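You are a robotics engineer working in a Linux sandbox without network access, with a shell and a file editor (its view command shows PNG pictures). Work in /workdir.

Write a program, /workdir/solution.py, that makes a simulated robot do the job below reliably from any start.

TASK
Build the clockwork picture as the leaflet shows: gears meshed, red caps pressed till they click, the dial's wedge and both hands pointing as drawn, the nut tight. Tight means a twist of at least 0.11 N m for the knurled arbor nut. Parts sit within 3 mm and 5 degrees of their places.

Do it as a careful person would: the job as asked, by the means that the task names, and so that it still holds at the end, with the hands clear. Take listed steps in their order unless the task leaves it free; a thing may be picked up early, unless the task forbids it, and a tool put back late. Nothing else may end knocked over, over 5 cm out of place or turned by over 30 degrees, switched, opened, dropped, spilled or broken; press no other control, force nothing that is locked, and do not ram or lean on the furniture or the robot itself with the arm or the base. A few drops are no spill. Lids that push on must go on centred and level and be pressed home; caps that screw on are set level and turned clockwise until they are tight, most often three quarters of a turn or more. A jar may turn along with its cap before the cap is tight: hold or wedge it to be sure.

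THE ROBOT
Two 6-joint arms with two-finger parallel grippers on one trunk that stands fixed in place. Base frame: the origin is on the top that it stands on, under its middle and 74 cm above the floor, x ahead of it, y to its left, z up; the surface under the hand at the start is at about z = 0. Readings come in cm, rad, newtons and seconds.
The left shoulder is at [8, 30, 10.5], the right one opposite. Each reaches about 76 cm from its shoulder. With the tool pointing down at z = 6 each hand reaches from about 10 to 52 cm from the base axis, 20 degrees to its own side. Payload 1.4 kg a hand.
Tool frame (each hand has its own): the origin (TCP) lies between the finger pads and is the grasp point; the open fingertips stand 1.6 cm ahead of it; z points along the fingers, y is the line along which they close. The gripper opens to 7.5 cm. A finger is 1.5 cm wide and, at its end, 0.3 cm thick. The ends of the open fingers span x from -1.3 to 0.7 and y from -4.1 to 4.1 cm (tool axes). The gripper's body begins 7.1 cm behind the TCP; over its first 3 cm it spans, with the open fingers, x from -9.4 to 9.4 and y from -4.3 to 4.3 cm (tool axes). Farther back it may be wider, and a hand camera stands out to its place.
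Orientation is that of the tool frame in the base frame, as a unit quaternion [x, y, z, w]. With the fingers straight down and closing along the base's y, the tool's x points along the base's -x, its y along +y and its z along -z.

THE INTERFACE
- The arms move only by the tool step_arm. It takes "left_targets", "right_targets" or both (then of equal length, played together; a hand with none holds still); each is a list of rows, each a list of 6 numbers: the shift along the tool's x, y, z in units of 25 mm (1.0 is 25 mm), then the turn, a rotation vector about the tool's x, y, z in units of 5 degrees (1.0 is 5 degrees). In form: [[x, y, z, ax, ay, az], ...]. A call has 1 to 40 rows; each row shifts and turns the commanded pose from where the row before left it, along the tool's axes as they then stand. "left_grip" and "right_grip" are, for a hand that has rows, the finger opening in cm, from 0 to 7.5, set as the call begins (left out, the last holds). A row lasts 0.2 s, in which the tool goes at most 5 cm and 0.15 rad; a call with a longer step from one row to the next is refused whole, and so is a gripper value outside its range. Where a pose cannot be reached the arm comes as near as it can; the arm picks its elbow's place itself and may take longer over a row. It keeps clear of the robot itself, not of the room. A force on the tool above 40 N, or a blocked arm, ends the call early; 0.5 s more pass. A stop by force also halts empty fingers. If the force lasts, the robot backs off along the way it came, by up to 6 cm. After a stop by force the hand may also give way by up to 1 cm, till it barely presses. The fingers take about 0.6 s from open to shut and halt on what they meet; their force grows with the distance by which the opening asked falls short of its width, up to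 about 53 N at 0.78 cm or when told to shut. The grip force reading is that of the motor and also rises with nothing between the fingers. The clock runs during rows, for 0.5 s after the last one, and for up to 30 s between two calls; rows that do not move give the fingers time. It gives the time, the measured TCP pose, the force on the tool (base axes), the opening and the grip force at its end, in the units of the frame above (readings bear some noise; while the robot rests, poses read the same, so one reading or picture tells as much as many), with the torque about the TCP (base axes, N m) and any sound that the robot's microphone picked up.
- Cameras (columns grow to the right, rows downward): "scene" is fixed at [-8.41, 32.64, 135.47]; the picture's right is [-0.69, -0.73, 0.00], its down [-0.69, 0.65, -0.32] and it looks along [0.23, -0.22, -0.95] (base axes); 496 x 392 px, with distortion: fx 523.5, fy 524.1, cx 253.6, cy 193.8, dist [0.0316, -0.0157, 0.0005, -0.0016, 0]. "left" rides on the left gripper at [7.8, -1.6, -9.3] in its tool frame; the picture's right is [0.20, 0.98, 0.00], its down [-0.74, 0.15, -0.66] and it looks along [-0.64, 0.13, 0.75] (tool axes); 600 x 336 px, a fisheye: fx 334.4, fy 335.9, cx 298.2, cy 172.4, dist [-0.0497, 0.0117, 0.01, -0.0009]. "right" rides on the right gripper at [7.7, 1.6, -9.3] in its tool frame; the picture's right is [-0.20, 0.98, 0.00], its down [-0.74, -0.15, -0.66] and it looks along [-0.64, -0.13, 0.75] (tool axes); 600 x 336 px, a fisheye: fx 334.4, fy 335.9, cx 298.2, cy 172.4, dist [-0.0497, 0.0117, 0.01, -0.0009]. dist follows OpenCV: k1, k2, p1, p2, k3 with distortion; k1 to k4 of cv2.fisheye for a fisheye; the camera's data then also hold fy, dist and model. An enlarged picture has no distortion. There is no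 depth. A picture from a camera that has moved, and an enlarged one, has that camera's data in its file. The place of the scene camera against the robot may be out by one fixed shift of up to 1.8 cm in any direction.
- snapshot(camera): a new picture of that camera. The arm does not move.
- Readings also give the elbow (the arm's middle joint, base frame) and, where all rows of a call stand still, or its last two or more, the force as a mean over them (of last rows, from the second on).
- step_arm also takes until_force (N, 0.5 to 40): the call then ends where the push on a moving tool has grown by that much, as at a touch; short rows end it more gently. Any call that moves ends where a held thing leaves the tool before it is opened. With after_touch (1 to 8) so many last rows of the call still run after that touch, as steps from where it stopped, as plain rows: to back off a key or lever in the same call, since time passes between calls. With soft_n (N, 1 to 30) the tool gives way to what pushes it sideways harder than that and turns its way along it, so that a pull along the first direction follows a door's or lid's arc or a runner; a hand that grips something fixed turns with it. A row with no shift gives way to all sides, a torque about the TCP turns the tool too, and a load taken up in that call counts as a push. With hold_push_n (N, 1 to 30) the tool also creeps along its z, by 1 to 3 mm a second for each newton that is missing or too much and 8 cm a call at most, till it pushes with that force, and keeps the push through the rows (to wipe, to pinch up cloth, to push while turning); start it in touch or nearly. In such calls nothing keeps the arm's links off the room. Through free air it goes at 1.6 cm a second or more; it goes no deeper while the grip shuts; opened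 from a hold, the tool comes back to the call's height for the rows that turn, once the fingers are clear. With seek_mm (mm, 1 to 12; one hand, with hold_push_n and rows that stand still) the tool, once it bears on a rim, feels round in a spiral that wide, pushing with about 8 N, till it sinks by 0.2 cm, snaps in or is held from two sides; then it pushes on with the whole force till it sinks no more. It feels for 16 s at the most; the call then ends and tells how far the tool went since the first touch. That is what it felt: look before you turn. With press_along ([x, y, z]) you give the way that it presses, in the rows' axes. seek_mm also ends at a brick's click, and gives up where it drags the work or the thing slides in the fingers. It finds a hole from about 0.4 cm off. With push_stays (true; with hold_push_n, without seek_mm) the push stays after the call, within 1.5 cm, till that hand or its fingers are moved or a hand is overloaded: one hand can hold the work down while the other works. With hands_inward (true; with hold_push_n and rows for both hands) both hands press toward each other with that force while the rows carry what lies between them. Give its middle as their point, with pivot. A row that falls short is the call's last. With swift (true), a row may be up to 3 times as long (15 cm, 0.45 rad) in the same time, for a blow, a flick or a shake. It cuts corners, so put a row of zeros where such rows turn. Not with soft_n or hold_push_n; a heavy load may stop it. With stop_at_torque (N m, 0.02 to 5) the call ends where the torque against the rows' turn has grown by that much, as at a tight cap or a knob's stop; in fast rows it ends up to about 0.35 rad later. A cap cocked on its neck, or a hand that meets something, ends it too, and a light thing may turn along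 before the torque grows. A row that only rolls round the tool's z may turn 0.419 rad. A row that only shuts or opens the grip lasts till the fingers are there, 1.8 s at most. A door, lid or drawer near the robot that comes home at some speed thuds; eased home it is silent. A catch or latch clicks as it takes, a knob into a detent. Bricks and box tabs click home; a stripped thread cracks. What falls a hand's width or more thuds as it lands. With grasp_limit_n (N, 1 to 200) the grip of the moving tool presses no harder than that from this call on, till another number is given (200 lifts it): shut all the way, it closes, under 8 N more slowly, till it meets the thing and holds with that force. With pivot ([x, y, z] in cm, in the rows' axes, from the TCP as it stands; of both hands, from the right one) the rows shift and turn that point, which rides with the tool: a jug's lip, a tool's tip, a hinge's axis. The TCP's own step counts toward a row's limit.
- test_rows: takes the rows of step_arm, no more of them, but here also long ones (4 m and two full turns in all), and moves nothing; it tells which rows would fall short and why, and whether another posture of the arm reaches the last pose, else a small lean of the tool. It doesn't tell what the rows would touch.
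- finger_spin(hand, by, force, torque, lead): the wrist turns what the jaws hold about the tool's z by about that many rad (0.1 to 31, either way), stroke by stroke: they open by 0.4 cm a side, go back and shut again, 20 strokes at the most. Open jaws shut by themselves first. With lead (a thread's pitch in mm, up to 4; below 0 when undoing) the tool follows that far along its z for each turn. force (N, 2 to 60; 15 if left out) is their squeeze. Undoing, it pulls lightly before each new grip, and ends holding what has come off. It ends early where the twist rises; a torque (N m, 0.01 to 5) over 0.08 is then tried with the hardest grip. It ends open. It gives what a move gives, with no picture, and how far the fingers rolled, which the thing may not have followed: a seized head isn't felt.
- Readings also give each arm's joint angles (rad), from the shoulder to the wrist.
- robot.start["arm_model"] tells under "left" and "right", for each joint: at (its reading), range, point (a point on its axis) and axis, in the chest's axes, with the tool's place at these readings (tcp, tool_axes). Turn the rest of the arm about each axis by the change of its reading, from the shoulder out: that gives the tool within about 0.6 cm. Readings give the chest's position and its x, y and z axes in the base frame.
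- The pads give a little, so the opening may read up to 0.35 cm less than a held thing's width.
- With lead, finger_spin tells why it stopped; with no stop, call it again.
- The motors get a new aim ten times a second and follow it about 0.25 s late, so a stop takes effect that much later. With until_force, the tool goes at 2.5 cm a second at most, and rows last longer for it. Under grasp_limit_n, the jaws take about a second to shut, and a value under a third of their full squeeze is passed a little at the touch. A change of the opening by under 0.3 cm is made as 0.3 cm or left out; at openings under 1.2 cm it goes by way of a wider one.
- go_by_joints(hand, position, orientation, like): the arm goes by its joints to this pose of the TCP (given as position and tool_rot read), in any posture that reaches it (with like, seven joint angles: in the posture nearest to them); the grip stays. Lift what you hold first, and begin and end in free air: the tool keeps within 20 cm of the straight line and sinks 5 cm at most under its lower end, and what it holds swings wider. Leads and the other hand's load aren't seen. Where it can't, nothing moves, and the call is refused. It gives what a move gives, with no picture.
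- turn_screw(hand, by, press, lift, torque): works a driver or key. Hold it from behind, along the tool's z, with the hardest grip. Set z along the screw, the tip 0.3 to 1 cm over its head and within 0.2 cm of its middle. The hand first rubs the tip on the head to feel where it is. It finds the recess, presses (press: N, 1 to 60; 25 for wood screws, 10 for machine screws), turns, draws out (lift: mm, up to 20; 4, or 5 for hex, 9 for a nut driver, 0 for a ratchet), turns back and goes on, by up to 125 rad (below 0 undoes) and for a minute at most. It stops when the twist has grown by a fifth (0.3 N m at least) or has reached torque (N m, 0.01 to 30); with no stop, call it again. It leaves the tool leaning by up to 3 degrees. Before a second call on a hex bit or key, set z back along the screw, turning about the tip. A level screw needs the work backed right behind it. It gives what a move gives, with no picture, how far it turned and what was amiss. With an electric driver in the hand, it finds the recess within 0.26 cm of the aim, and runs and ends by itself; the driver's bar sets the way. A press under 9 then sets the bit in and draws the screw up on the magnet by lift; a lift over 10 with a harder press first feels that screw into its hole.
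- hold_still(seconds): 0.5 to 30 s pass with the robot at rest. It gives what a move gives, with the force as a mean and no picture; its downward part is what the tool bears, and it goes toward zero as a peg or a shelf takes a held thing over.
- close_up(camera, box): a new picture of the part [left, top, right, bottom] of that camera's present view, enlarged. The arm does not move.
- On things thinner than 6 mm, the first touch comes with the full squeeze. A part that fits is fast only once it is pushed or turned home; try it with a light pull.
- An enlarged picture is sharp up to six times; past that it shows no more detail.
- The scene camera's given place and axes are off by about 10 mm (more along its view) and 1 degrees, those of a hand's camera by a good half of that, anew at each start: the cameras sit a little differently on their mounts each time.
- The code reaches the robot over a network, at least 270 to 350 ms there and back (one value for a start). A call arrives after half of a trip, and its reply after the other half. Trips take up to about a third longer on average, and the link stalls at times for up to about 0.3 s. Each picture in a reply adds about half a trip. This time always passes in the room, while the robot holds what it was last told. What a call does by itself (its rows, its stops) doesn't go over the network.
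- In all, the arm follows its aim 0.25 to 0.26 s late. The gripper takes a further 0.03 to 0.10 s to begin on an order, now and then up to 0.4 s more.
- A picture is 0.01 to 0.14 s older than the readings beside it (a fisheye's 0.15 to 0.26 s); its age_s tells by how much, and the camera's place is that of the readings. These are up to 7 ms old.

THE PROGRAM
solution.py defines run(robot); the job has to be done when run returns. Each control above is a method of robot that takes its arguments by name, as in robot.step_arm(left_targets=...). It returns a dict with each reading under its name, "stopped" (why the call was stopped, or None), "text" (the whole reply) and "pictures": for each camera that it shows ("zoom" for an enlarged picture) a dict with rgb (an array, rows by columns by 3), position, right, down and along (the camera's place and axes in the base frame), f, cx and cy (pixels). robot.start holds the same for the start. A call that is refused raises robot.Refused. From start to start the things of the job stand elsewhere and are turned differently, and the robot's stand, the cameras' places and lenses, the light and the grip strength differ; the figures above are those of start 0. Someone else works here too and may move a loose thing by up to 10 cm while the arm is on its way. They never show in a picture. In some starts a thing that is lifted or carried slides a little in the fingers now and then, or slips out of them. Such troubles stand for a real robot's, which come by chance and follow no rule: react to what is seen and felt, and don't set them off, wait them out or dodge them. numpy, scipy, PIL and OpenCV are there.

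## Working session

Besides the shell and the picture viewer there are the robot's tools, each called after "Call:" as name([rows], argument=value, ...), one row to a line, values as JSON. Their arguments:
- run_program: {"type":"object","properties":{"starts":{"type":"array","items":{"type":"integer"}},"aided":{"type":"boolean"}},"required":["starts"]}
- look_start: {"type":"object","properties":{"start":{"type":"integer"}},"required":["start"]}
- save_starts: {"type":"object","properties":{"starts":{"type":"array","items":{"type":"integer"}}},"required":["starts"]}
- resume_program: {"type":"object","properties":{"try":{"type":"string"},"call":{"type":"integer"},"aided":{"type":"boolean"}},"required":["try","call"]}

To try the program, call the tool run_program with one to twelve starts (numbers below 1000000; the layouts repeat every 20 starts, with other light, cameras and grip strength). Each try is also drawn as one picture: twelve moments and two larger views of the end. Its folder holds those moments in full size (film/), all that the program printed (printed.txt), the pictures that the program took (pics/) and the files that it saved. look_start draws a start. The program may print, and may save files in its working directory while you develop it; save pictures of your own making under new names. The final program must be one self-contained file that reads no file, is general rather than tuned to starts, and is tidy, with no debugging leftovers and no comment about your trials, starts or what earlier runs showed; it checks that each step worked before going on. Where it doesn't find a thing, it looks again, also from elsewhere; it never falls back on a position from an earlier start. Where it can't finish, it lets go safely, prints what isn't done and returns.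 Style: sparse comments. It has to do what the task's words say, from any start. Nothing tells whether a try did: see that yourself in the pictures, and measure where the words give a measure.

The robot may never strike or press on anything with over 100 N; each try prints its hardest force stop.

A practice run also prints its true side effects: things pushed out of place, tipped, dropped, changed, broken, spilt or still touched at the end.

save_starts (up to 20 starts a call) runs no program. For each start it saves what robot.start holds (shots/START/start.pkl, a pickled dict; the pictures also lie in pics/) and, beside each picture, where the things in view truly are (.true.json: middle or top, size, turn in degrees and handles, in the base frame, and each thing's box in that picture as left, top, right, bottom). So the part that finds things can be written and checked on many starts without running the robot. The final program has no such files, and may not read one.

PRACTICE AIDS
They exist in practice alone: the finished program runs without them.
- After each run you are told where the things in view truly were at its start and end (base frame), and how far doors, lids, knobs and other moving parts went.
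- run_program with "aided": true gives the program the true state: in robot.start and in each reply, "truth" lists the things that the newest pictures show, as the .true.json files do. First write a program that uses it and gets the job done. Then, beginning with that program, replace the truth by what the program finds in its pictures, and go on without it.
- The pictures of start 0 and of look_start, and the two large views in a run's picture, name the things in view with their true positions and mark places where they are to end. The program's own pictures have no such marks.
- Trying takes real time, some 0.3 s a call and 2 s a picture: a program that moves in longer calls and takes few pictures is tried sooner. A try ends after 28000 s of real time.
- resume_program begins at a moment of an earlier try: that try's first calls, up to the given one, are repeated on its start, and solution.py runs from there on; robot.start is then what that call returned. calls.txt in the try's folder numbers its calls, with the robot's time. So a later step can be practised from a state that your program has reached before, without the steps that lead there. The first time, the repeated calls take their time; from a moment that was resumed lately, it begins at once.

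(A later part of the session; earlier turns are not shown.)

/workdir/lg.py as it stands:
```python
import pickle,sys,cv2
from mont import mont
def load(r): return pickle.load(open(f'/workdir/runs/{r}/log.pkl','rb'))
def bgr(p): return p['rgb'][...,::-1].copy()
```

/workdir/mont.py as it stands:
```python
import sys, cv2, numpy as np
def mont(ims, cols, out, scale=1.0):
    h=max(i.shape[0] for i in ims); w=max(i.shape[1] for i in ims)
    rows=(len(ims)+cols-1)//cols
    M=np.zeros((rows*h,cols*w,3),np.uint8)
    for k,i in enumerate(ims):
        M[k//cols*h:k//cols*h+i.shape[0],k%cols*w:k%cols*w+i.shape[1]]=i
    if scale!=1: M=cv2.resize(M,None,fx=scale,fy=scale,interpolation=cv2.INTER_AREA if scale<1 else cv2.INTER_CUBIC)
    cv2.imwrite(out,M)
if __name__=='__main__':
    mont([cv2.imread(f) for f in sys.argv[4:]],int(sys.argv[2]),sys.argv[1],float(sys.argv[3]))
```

View /workdir/v/a.png

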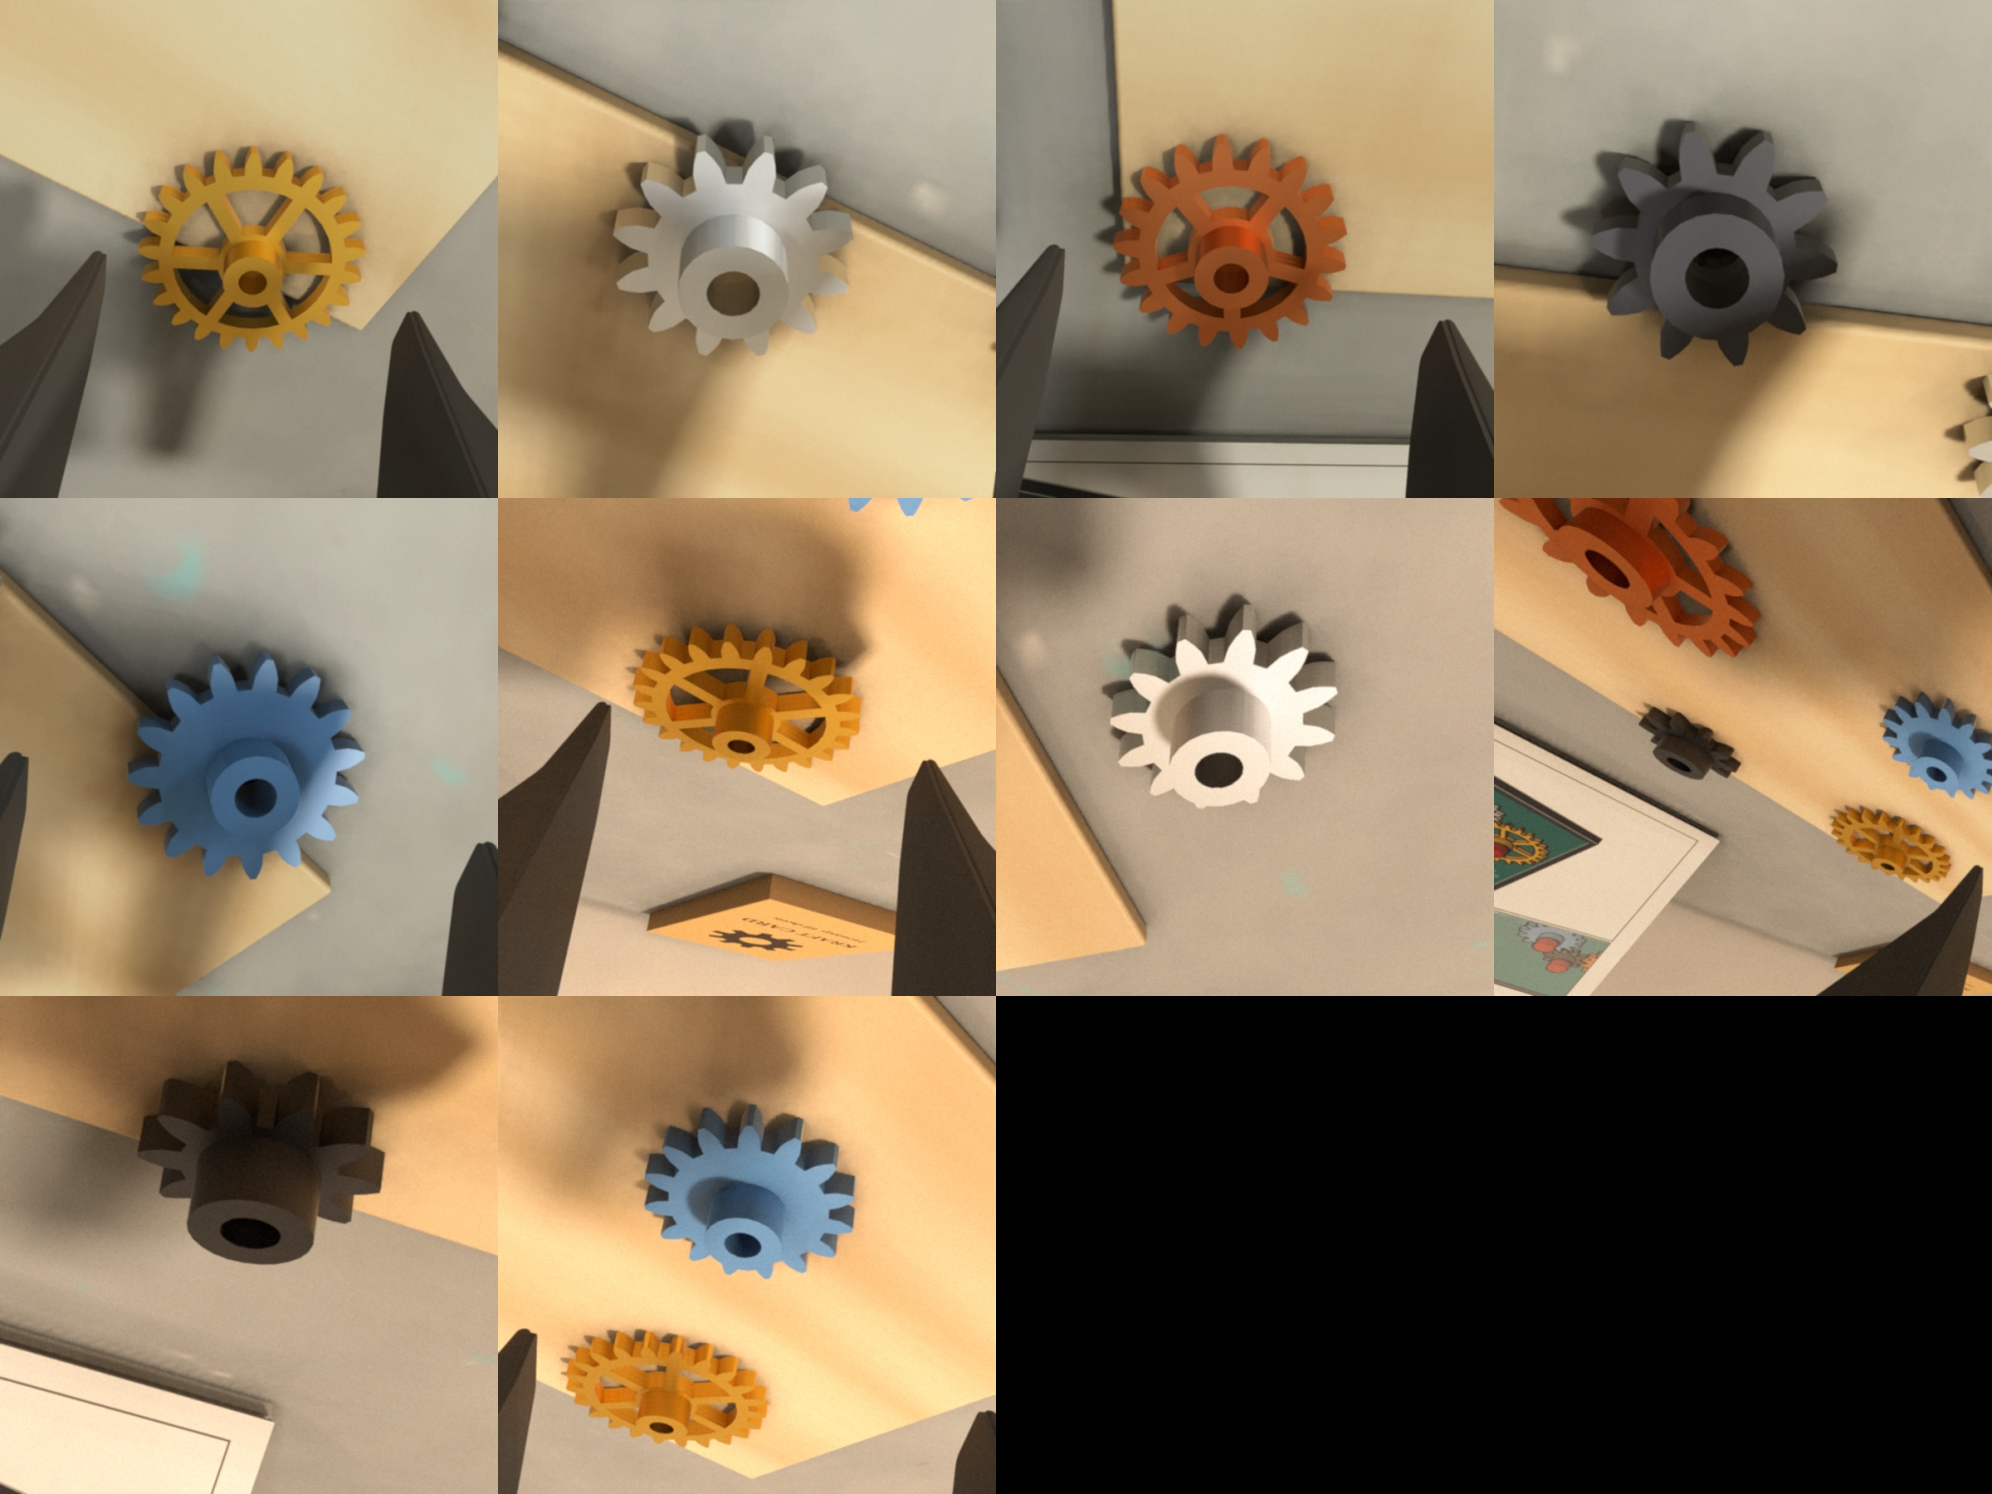

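View /workdir/v/b.png

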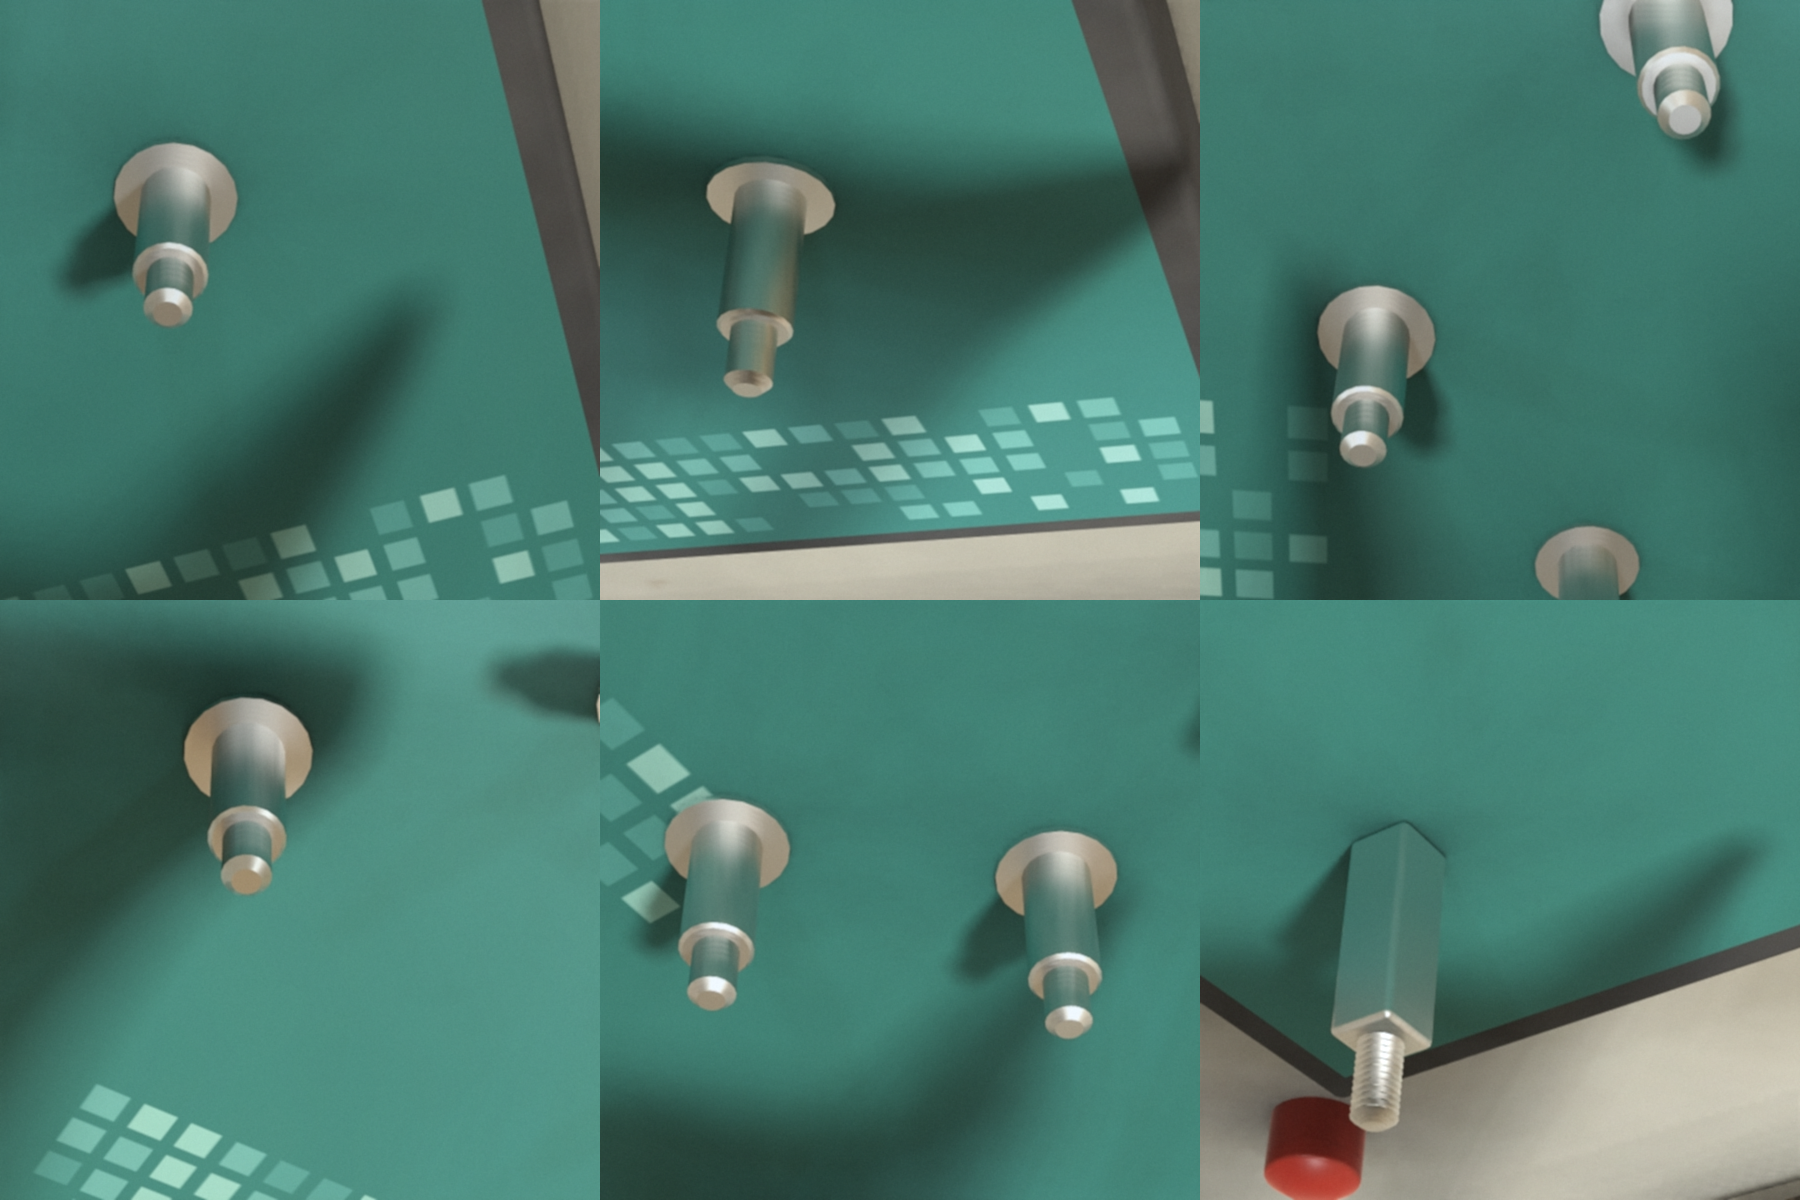

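```bash
cd /workdir; python3 - <<'E'
from lg import *
L=load('007_start5'); M=load('007_start4')
mont([bgr(l[4]) for l in M[10:] if l[4]['f']>200]+[bgr(l[4]) for l in L if l[4]['f']>200],4,'v/a.png',0.8)
E
grep "go" runs/007_start4/log.txt | head -16 | cut -c1-150
```

```text
left go [39.83 29.73  9.  ] err [-0.12 -0.01 -0.03] [ 0.11  0.34 -0.12] [2.0, -0.4, 0.7] None 7.51 1.3 1.8
left go [31.80051976 43.121008    9.        ] err [0.09 0.06 0.05] [-0.09  0.02  0.17] [1.3, 0.2, 0.1] None 7.51 3.5 4.2
left go [31.80051976 43.121008    5.08630241] err [-0.05  0.01  0.08] [-0.02 -0.19  0.05] [-0.3, 0.7, -0.2] None 7.51 4.9 6.0
left go [31.75 43.13  9.  ] err [ 0.15  0.01 -0.17] [ 0.03 -0.11 -0.01] [-0.1, 0.5, -0.2] None 7.51 7.2 11.8
left go [14.230592   42.42817429  9.        ] err [ 4.53  0.28 -0.02] [ 0.36 -0.33 -7.54] [1.1, 1.0, 0.6] None 7.51 9.0 14.0
left go [14.230592   42.42817429  4.48630241] err [4.53 0.28 4.49] [ 0.36 -0.33 -7.54] [0.6, 0.1, 0.1] None 7.51 10.1 15.1
left go [18.76 42.71  9.  ] err [ 0.   -0.01 -0.03] [0. 0. 0.] [0.8, -0.4, -0.1] None 7.51 12.2 20.6
left go [25.18253641 31.24572932  9.        ] err [-6.43 11.45 -0.03] [ 0.07 -0.47 45.18] [-0.7, 0.4, 0.8] None 7.51 13.2 22.0
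left go [25.18253641 31.24572932  5.08630241] err [-6.43 11.45  3.87] [ 0.07 -0.47 45.18] [1.3, 0.2, 0.1] None 7.51 14.2 23.4
left go [18.75 42.7   9.  ] err [-0.03 -0.07 -0.03] [-0.01  0.15 -0.24] [0.1, -0.5, -0.6] None 7.51 16.3 29.0
left go [33.92966423 34.74297978  9.        ] err [-0.19 -0.13 -0.04] [-0.17  0.65  0.44] [-0.7, -0.3, -0.4] None 7.51 18.5 32.8
left go [33.92966423 34.74297978  5.08630241] err [0.13 0.03 0.11] [ 0.02 -0.5  -0.  ] [0.6, -0.2, 1.2] None 7.51 19.9 34.3
left go [34.06 34.77  9.  ] err [ 0.09  0.03 -0.21] [ 0.03 -0.11 -0.11] [0.6, 0.7, -0.7] None 7.51 22.3 40.4
left go [22.3386593  38.74789442  9.        ] err [0.12 0.16 0.25] [ 0.31 -0.3   0.24] [0.8, -0.1, 1.0] None 7.51 24.3 43.7
left go [22.3386593  38.74789442  5.08630241] err [0.04 0.1  3.99] [ 0.14 -0.11  0.22] [0.5, 0.2, 0.1] None 7.51 25.3 45.0
right go [ 37.70037831 -30.87249589   5.9       ] err [ 0.03  0.01 -0.06] [ 0.12  0.11 -0.03] [1.9, -0.2, -0.2] None 7.51 27.8 50.6
```

View /workdir/v/a.png

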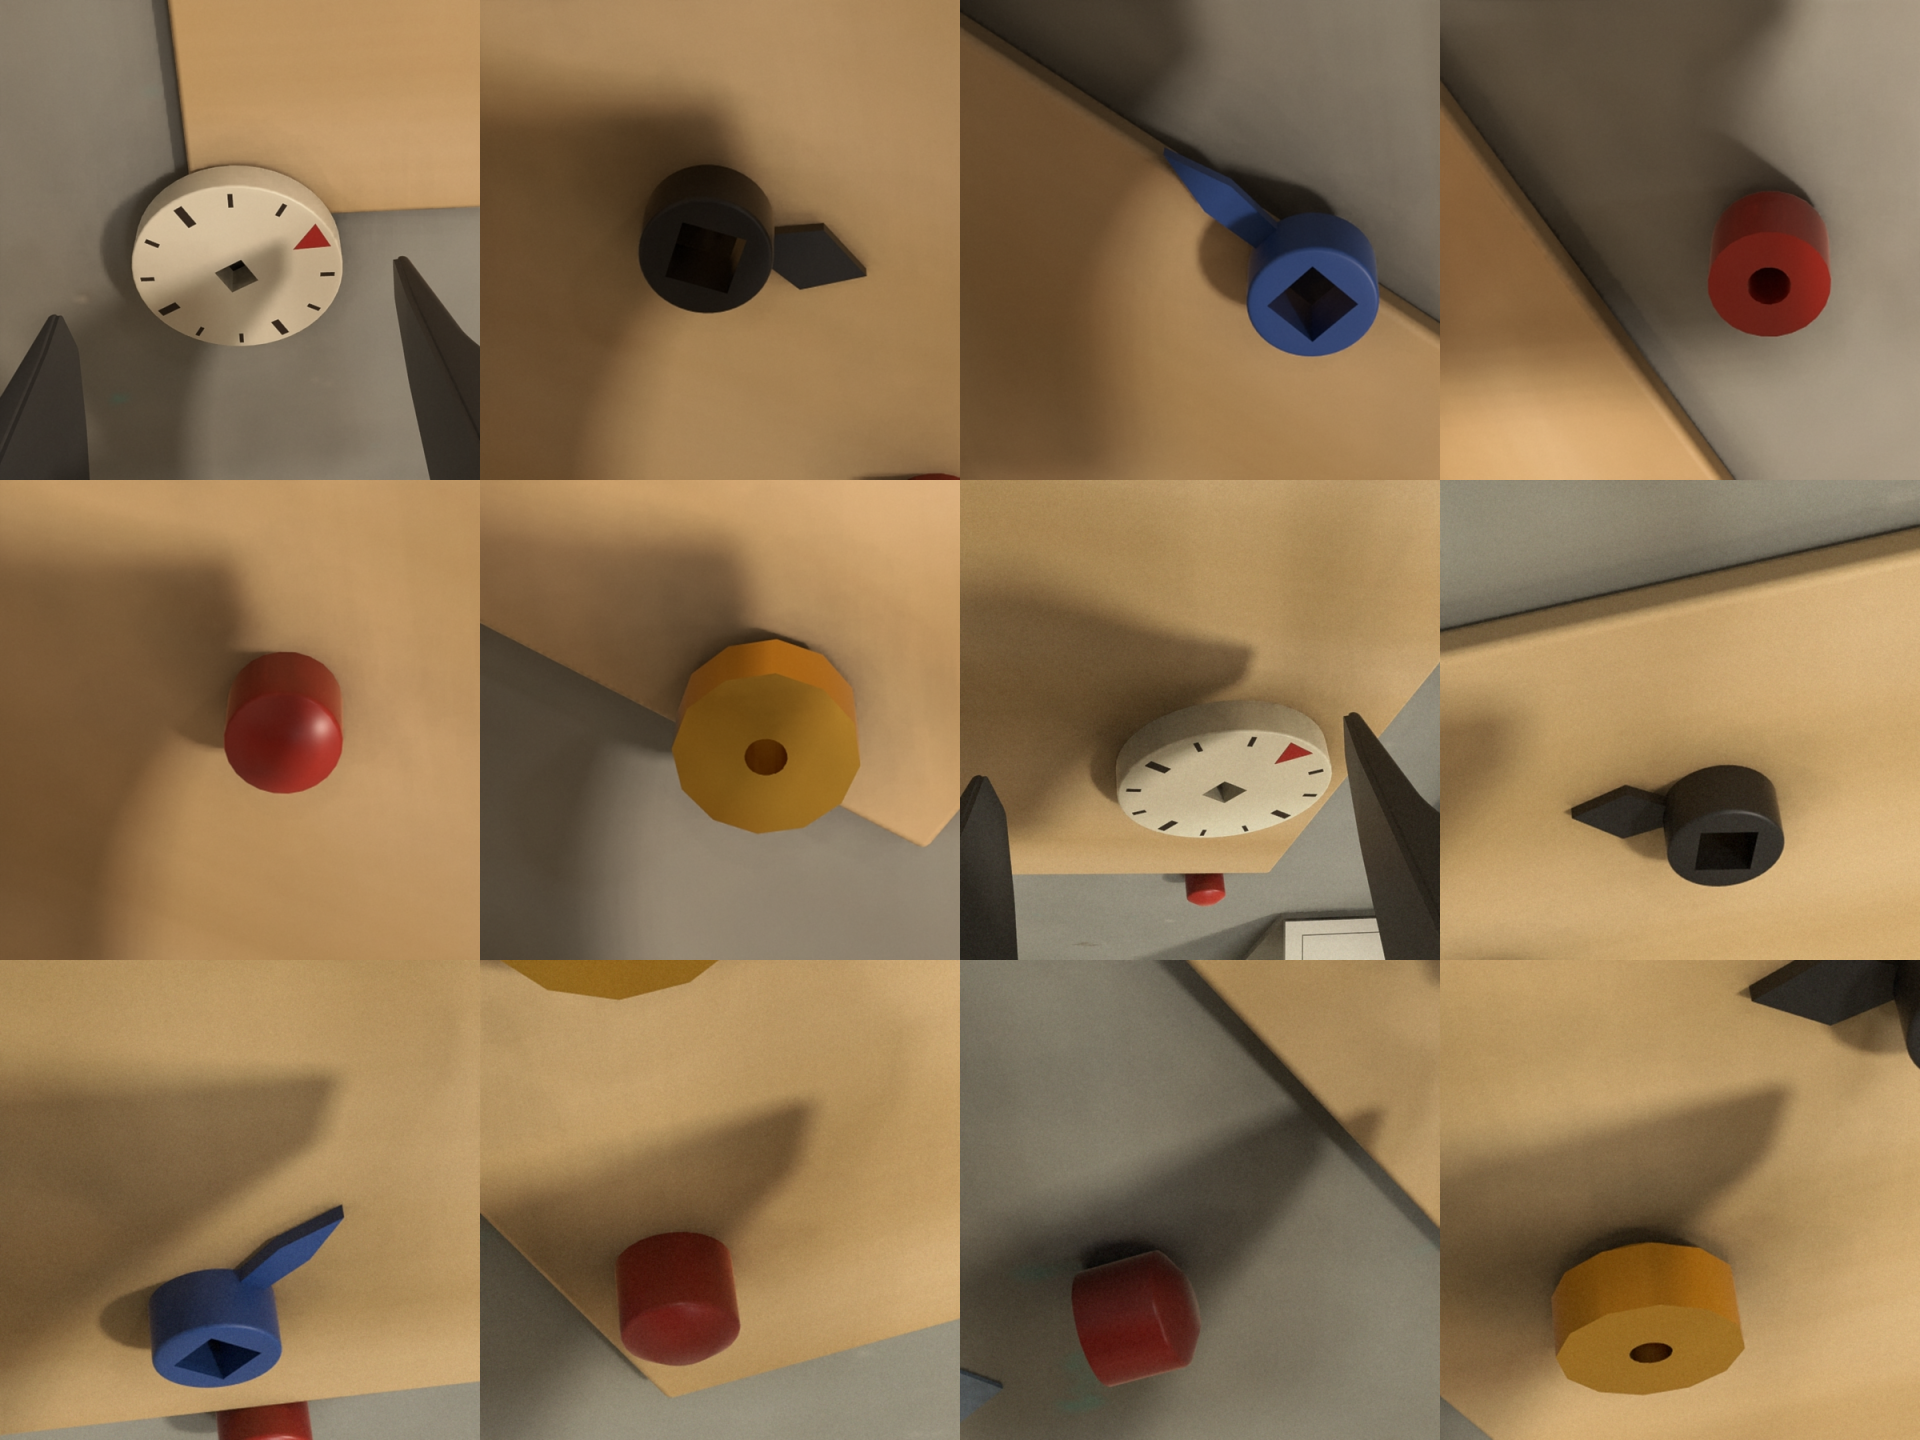

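```bash
cd /workdir; cat > m_slate.py <<'E'
from lg import *
import numpy as np
from scipy.spatial.transform import Rotation as Rot
L=load('007_start8')
def Kmat(p): return np.array([[p['f'],0,p['cx']-.5],[0,p['f'],p['cy']-.5],[0,0,1]])
p=L[28][4]; im=p['rgb'].astype(float)
g=(im[...,1]-im[...,0])/(im.sum(2)+10)
m=(g>0.06).astype(np.uint8)
c=max(cv2.findContours(m,cv2.RETR_EXTERNAL,cv2.CHAIN_APPROX_NONE)[0],key=cv2.contourArea)
q=cv2.approxPolyDP(cv2.convexHull(c),5,True)[:,0]; print(q)
mont([bgr(L[28][4]),bgr(L[29][4])],2,'v/a.png')
E
python3 m_slate.py
```

```text
[[369  85]
 [393 249]
 [238 312]
 [151 236]]
```

View /workdir/v/a.png

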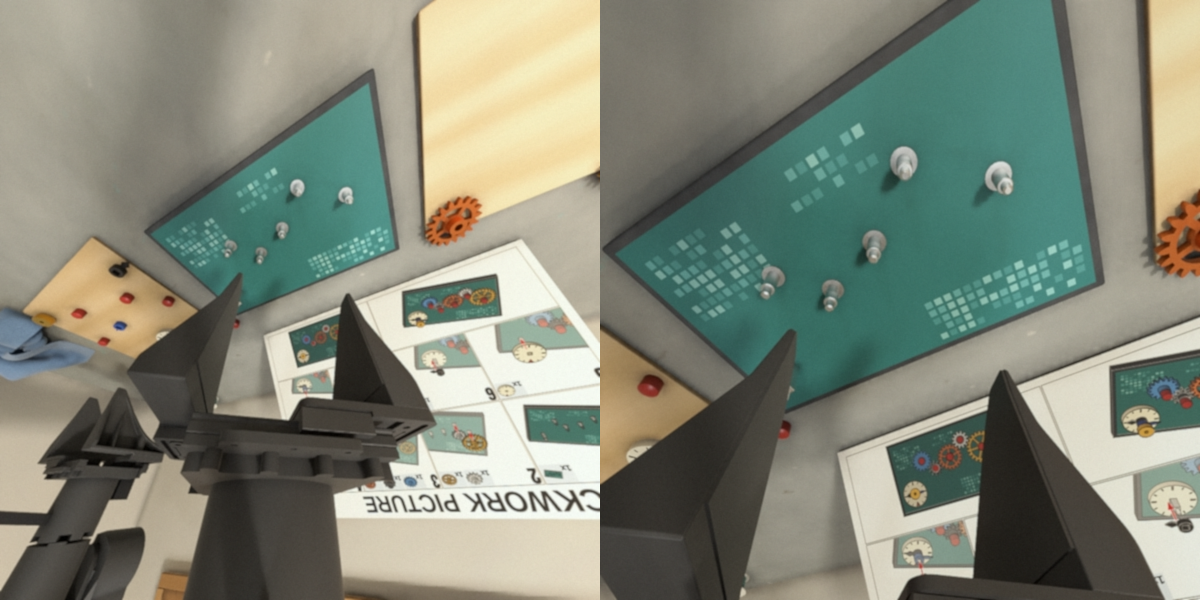

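```bash
cd /workdir; mkdir -p src; cat > src/geo.py <<'E'
import numpy as np
import cv2

UP = np.array([0.0, 0.0, 1.0])
norm = np.linalg.norm


def unit(v):
    return v / (norm(v, axis=-1, keepdims=True) + 1e-12)


def wrap(a, period=2 * np.pi):
    return (a + period / 2) % period - period / 2


def rot(v):
    return cv2.Rodrigues(np.asarray(v, float))[0]


def rotvec(R):
    return cv2.Rodrigues(R)[0].ravel()


def rot_z(a):
    return rot([0, 0, a])


def angle(a, b):
    return np.arctan2(norm(np.cross(a, b)), a @ b)


def turn_onto(a, b):
    axis = np.cross(a, b)
    if norm(axis) < 1e-9:
        axis = np.cross(a, [0.6, 0.8, 0.0])
    return rot(unit(axis) * angle(a, b))


def frame(R=None, p=(0, 0, 0)):
    T = np.eye(4)
    if R is not None:
        T[:3, :3] = R
    T[:3, 3] = p
    return T


def inv(T):
    return frame(T[:3, :3].T, -T[:3, :3].T @ T[:3, 3])


def apply(T, X):
    return np.asarray(X, float) @ T[:3, :3].T + T[:3, 3]


def shifted(T, d):
    return frame(T[:3, :3], T[:3, 3] + d)


def turned(T, R, about):
    return frame(R @ T[:3, :3], about + R @ (T[:3, 3] - about))


def gap(A, B):
    return norm(A[:3, 3] - B[:3, 3]), norm(rotvec(A[:3, :3].T @ B[:3, :3]))


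def heading(v):
    return np.arctan2(v[1], v[0])


def ring(r, n, phase=0.0):
    a = phase + np.arange(n) * 2 * np.pi / n
    return r * np.c_[np.cos(a), np.sin(a)]


def box(w, h, at=(0, 0)):
    return np.array([[-w, -h], [w, -h], [w, h], [-w, h]]) / 2 + at
E
cat > src/fit.py <<'E'
from geo import *


class Shape:
    """Edges of a rigid thing in its own frame, and a height map that says what hides them."""

    def __init__(self):
        self.rows = []
        self.barrels = []
        self.heights = None

    def outline(self, poly, z, face=1, step=0.12, colour=(0, 0, 0), wall=True, trim=0.0):
        """Edge of a level face. The polygon runs anticlockwise round the material."""
        for a, b in zip(poly, np.roll(poly, -1, axis=0)):
            length = norm(b - a)
            t = (b - a) / length
            n = max(1, round((length - 2 * trim) / step))
            side = [t[1], -t[0], 0] if wall else [0, 0, face]
            for s in trim + (np.arange(n) + 0.5) / n * (length - 2 * trim):
                self.rows.append([*(a + s * t), z, *t, 0, 0, 0, face, *side, *colour])

    def circle(self, r, z, at=(0, 0), face=1, hole=False, step=0.12, colour=(0, 0, 0), slope=0.0):
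        way = -1 if hole else 1
        for d in ring(1, max(12, round(2 * np.pi * r / step))):
            top = unit(np.array([slope * d[0], slope * d[1], face]))
            self.rows.append([*(at + r * d), z, -way * d[1], way * d[0], 0, *top, *(way * d), 0, *colour])

    def corners(self, poly, z0, z1, step=0.15):
        for before, a, after in zip(np.roll(poly, 1, axis=0), poly, np.roll(poly, -1, axis=0)):
            s, t = unit(a - before), unit(after - a)
            for z in np.arange(z0 + step, z1 - step / 2, step):
                self.rows.append([*a, z, 0, 0, 1, s[1], -s[0], 0, t[1], -t[0], 0, 0, 0, 0])

    def solid(self, layers, radius):
        self.span, self.cell = radius + 0.2, 0.02
        n = int(2 * self.span / self.cell)
        self.heights = np.full((n, n), -9, np.float32)
        for poly, z in layers:
            cv2.fillPoly(self.heights, [np.round((poly + self.span) / self.cell * 16).astype(np.int32)], z, shift=4)
        self.heights = cv2.erode(self.heights, np.ones((5, 5), np.uint8))
        self.top = max(z for _, z in layers)

    def done(self):
        self.rows = np.array(self.rows, float)
        return self

    def hides(self, X, eye):
        if self.heights is None or eye[2] < self.top:
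            return np.zeros(len(X), bool)
        ray = (eye - X) / np.maximum(eye[2] - X[:, 2:], 1e-3)
        rise = np.maximum(self.top - X[:, 2:], 0) * np.linspace(0.05, 1, 14)
        Q = X[:, None] + ray[:, None] * rise[..., None]
        ij = np.clip(((Q[..., :2] + self.span) / self.cell + 0.5).astype(int), 0, len(self.heights) - 1)
        return (self.heights[ij[..., 1], ij[..., 0]] > Q[..., 2] + 0.02).any(axis=1)

    def visible(self, T):
        """Points, tangents and colour steps of the edges that a camera sees, with T the thing in its frame."""
        eye = inv(T)[:3, 3]
        e = self.rows
        to_eye = unit(eye - e[:, :3])
        e = e[np.maximum((e[:, 6:9] * to_eye).sum(1), (e[:, 9:12] * to_eye).sum(1)) > 0.08]
        X, D, C = [e[:, :3]], [e[:, 3:6]], [e[:, 12:]]
        for at, r, z0, z1 in self.barrels:
            d = eye[:2] - at
            if norm(d) > 3 * r:
                z = np.arange(z0 + 0.1, z1 - 0.05, 0.1)
                for way in (-1, 1):
                    a = heading(d) + way * np.arccos(r / norm(d))
                    X.append(np.c_[np.tile(at + r * np.array([np.cos(a), np.sin(a)]), (len(z), 1)), z])
                    D.append(np.tile(way * UP, (len(z), 1)))
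                    C.append(np.zeros((len(z), 3)))
        X, D, C = np.vstack(X), np.vstack(D), np.vstack(C)
        keep = ~self.hides(X, eye)
        return X[keep], D[keep], C[keep]


class View:
    """An enlarged picture, which is a plain pinhole image."""

    def __init__(self, picture):
        self.rgb = picture["rgb"]
        self.f = picture["f"]
        self.c = np.array([picture["cx"], picture["cy"]]) - 0.5
        self.size = np.array(self.rgb.shape[1::-1])
        raw = self.rgb.astype(np.float32)
        self.fine = cv2.GaussianBlur(raw, (0, 0), 0.8)
        self.coarse = cv2.GaussianBlur(raw, (0, 0), 1.6)
        self.grain = max(0.25, 1.5 * float(np.median(np.abs(np.diff(self.fine[::3], axis=1)))))

    def project(self, X):
        return X[..., :2] / np.maximum(X[..., 2:], 0.3) * self.f + self.c

    def ray(self, uv):
        xy = (np.asarray(uv, float) - self.c) / self.f
        return np.concatenate([xy, np.ones_like(xy[..., :1])], axis=-1)

    def inside(self, uv, margin=3):
        return ((uv > margin) & (uv < self.size - 1 - margin)).all(axis=-1)

    def sample(self, uv, image=None):
        flat = uv.reshape(len(uv), -1, 2).astype(np.float32)
        got = cv2.remap(self.fine if image is None else image, flat, None, cv2.INTER_LINEAR,
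                        borderMode=cv2.BORDER_REPLICATE)
        return got.reshape(uv.shape[:-1] + got.shape[2:])

    def edges(self, uv, n, reach, colour):
        """The three strongest edges across each model edge: their offsets in pixels and their weights."""
        stride = 1.0 if reach <= 9 else 2.0
        s = np.arange(-int(reach / stride) - 2, int(reach / stride) + 3) * stride
        along = np.c_[-n[:, 1], n[:, 0]][:, None, None] * (np.array([-1.5, 0, 1.5]) * stride)[:, None]
        strip = self.sample((uv[:, None] + s[:, None] * n[:, None])[:, :, None] + along,
                            self.fine if stride == 1 else self.coarse)
        profile = strip.mean(axis=2)
        g = (profile[:, 2:] - profile[:, :-2]) / 2
        sideways = norm(strip[:, 1:-1, 2] - strip[:, 1:-1, 0], axis=2) / 3
        size = norm(g, axis=2)
        strength = np.where(colour.any(axis=1)[:, None], -(g * colour[:, None]).sum(2), size)
        a, b, c = strength[:, :-2], strength[:, 1:-1], strength[:, 2:]
        peak = (b > a) & (b >= c) & (b > 1.5 * self.grain) & (sideways[:, 1:-1] < 0.7 * size[:, 1:-1])
        where = s[2:-2] + stride * 0.5 * (a - c) / np.minimum(a - 2 * b + c, -1e-6)
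        floor = 3 * self.grain + 0.012 * profile[:, 2:-2].sum(2) / 3
        weight = np.where(peak, b * b / (b * b + floor * floor), 0)
        best = np.argsort(-np.where(peak, b, 0), axis=1)[:, :3]
        return np.take_along_axis(where, best, 1), np.take_along_axis(weight, best, 1)


class Fit:
    def __init__(self, T, score=0.0, count=0, info=None):
        self.T, self.score, self.count, self.info = T, score, count, info


def model_edges(view, shape, T, hidden, limit):
    X, D, C = shape.visible(T)
    P = apply(T, X)
    uv = view.project(P)
    keep = view.inside(uv) & (P[:, 2] > 2)
    if hidden is not None:
        keep[keep] = ~hidden(P[keep])
    keep = np.flatnonzero(keep)
    if len(keep) > limit:
        keep = keep[np.linspace(0, len(keep) - 1, limit).astype(int)]
    X, P, uv = X[keep], P[keep], uv[keep]
    t = unit(view.project(P + 0.01 * D[keep] @ T[:3, :3].T) - uv)
    return X, uv, np.c_[-t[:, 1], t[:, 0]], C[keep]


def fit(views, shape, T, reaches=(12, 6, 3, 2), hidden=None, prior=None, limit=500):
    """Refines the pose T of a shape in the camera frame by drawing its edges onto those of the pictures.

    prior is (pose, 6 x 6 stiffness) over shifts and turns along the camera's axes.
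    """
    result = Fit(T)
    for reach in reaches:
        parts = []
        for view in views:
            X, uv, n, colour = model_edges(view, shape, T, hidden, limit)
            if len(X) > 5:
                offsets, weights = view.edges(uv, n, max(reach, 3), colour)
                parts.append((X, n, ((uv - view.c) * n).sum(1)[:, None] + offsets, weights, np.full(len(X), view.f)))
        if not parts:
            return Fit(T)
        X, n, seen, weights, f = (np.concatenate(a) for a in zip(*parts))
        rows = np.arange(len(X))
        for sigma in reach * np.array([0.7, 0.5, 0.35, 0.3]):
            P = apply(T, X)
            xy = P[:, :2] / P[:, 2:]
            miss = seen - (f * (xy * n).sum(1))[:, None]
            pull = weights / (1 + (miss / sigma) ** 2) ** 2
            pick = pull.argmax(axis=1)
            w, r = pull[rows, pick] / max(1.0, sigma) ** 2, miss[rows, pick]
            grad = np.c_[n, -(xy * n).sum(1)] * (f / P[:, 2])[:, None]
            J = np.c_[grad, np.cross(P - T[:3, 3], grad)]
            info = J.T @ (J * w[:, None])
            H, g = info + np.diag([3.0, 3, 3, 10, 10, 10]), J.T @ (w * r)
            if prior is not None:
                off = np.r_[prior[0][:3, 3] - T[:3, 3], rotvec(prior[0][:3, :3] @ T[:3, :3].T)]
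                H, g = H + prior[1], g + prior[1] @ off
            d = np.linalg.solve(H, g)
            T = frame(rot(d[3:]) @ T[:3, :3], T[:3, 3] + d[:3])
        match = (weights * np.exp(-0.5 * (miss / max(0.9, 0.3 * reach)) ** 2)).max(axis=1)
        result = Fit(T, match.mean(), match.sum(), info)
    return result
E
cat > dv.py <<'E'
import sys; sys.path.insert(0,'/workdir/src')
from lg import *
from fit import *
def draw(view,shape,T,hidden=None,im=None,col=(0,255,255),k=1):
    if im is None: im=cv2.resize(view.rgb[...,::-1],None,fx=k,fy=k,interpolation=cv2.INTER_CUBIC)
    X,uv,n,C=model_edges(view,shape,T,hidden,5000)
    for u in uv: cv2.circle(im,tuple(np.round(((u+.5)*k-.5)*16).astype(int)),10,col,-1,cv2.LINE_AA,4)
    return im
def camT(p): return frame(np.linalg.svd(np.c_[p['right'],p['down'],p['along']])[0]@np.linalg.svd(np.c_[p['right'],p['down'],p['along']])[2],p['position'])
def ortho(view,T,x0,x1,y0,y1,res,z=0):
    xs=np.arange(x0,x1,res)+res/2; ys=np.arange(y1,y0,-res)-res/2
    G=np.stack(np.broadcast_arrays(xs[None],ys[:,None],z),-1)
    return view.sample(view.project(apply(T,G)),view.rgb)
E
cat > m_slate.py <<'E'
from dv import *
L=load('007_start8')
GREEN=unit(np.array([-1.,1,0]))
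S=Shape(); S.outline(box(26,16),0,step=.2,colour=GREEN,wall=False); S.done()
W=frame(rot_z(-np.pi/2),[34.5,5,1.2])
ims=[];Ts={}
for i in (10,13,16,19,22,25,28,30,33):
    v=View(L[i][4]); T=inv(camT(L[i][4]))@W
    F=fit([v],S,T,(40,25,12,6,3,2)); 
    F=fit([v,View(L[i+1][4])],S,F.T,(6,3,2)); Ts[i]=F.T
    E=W@inv(F.T); N=camT(L[i][4])
    print(i,round(F.score,2),(E[:3,3]-N[:3,3]).round(2),np.degrees(rotvec(E[:3,:3]@N[:3,:3].T)).round(2))
pickle.dump(Ts,open('Ts.pkl','wb'))
for i in (28,19):
    ims.append(ortho(View(L[i+1][4]),Ts[i],-14,14,-9,9,.02)[...,::-1])
cv2.imwrite('v/a.png',ims[0])
E
python3 m_slate.py
```

```text
10 0.72 [-0.39  0.07  0.28] [ 2.54 -0.18  0.92]
13 0.73 [-0.58  0.44 -0.13] [1.99 0.48 1.49]
16 0.66 [0.16 0.53 0.68] [ 3.18 -0.47  1.2 ]
19 0.7 [-0.34 -0.29 -0.48] [ 2.82 -0.82  0.93]
22 0.53 [-1.02 -1.52 -2.41] [ 2.79 -6.42  1.57]
25 0.77 [-0.44  0.47 -0.16] [ 2.73 -0.16  1.28]
28 0.8 [-0.51  0.05  0.16] [ 2.84 -0.58  1.03]
30 0.67 [-0.39 -0.03 -0.37] [-1.42  1.44 -0.24]
33 0.63 [-0.08 -0.83 -0.36] [-2.34  0.39 -0.47]
```

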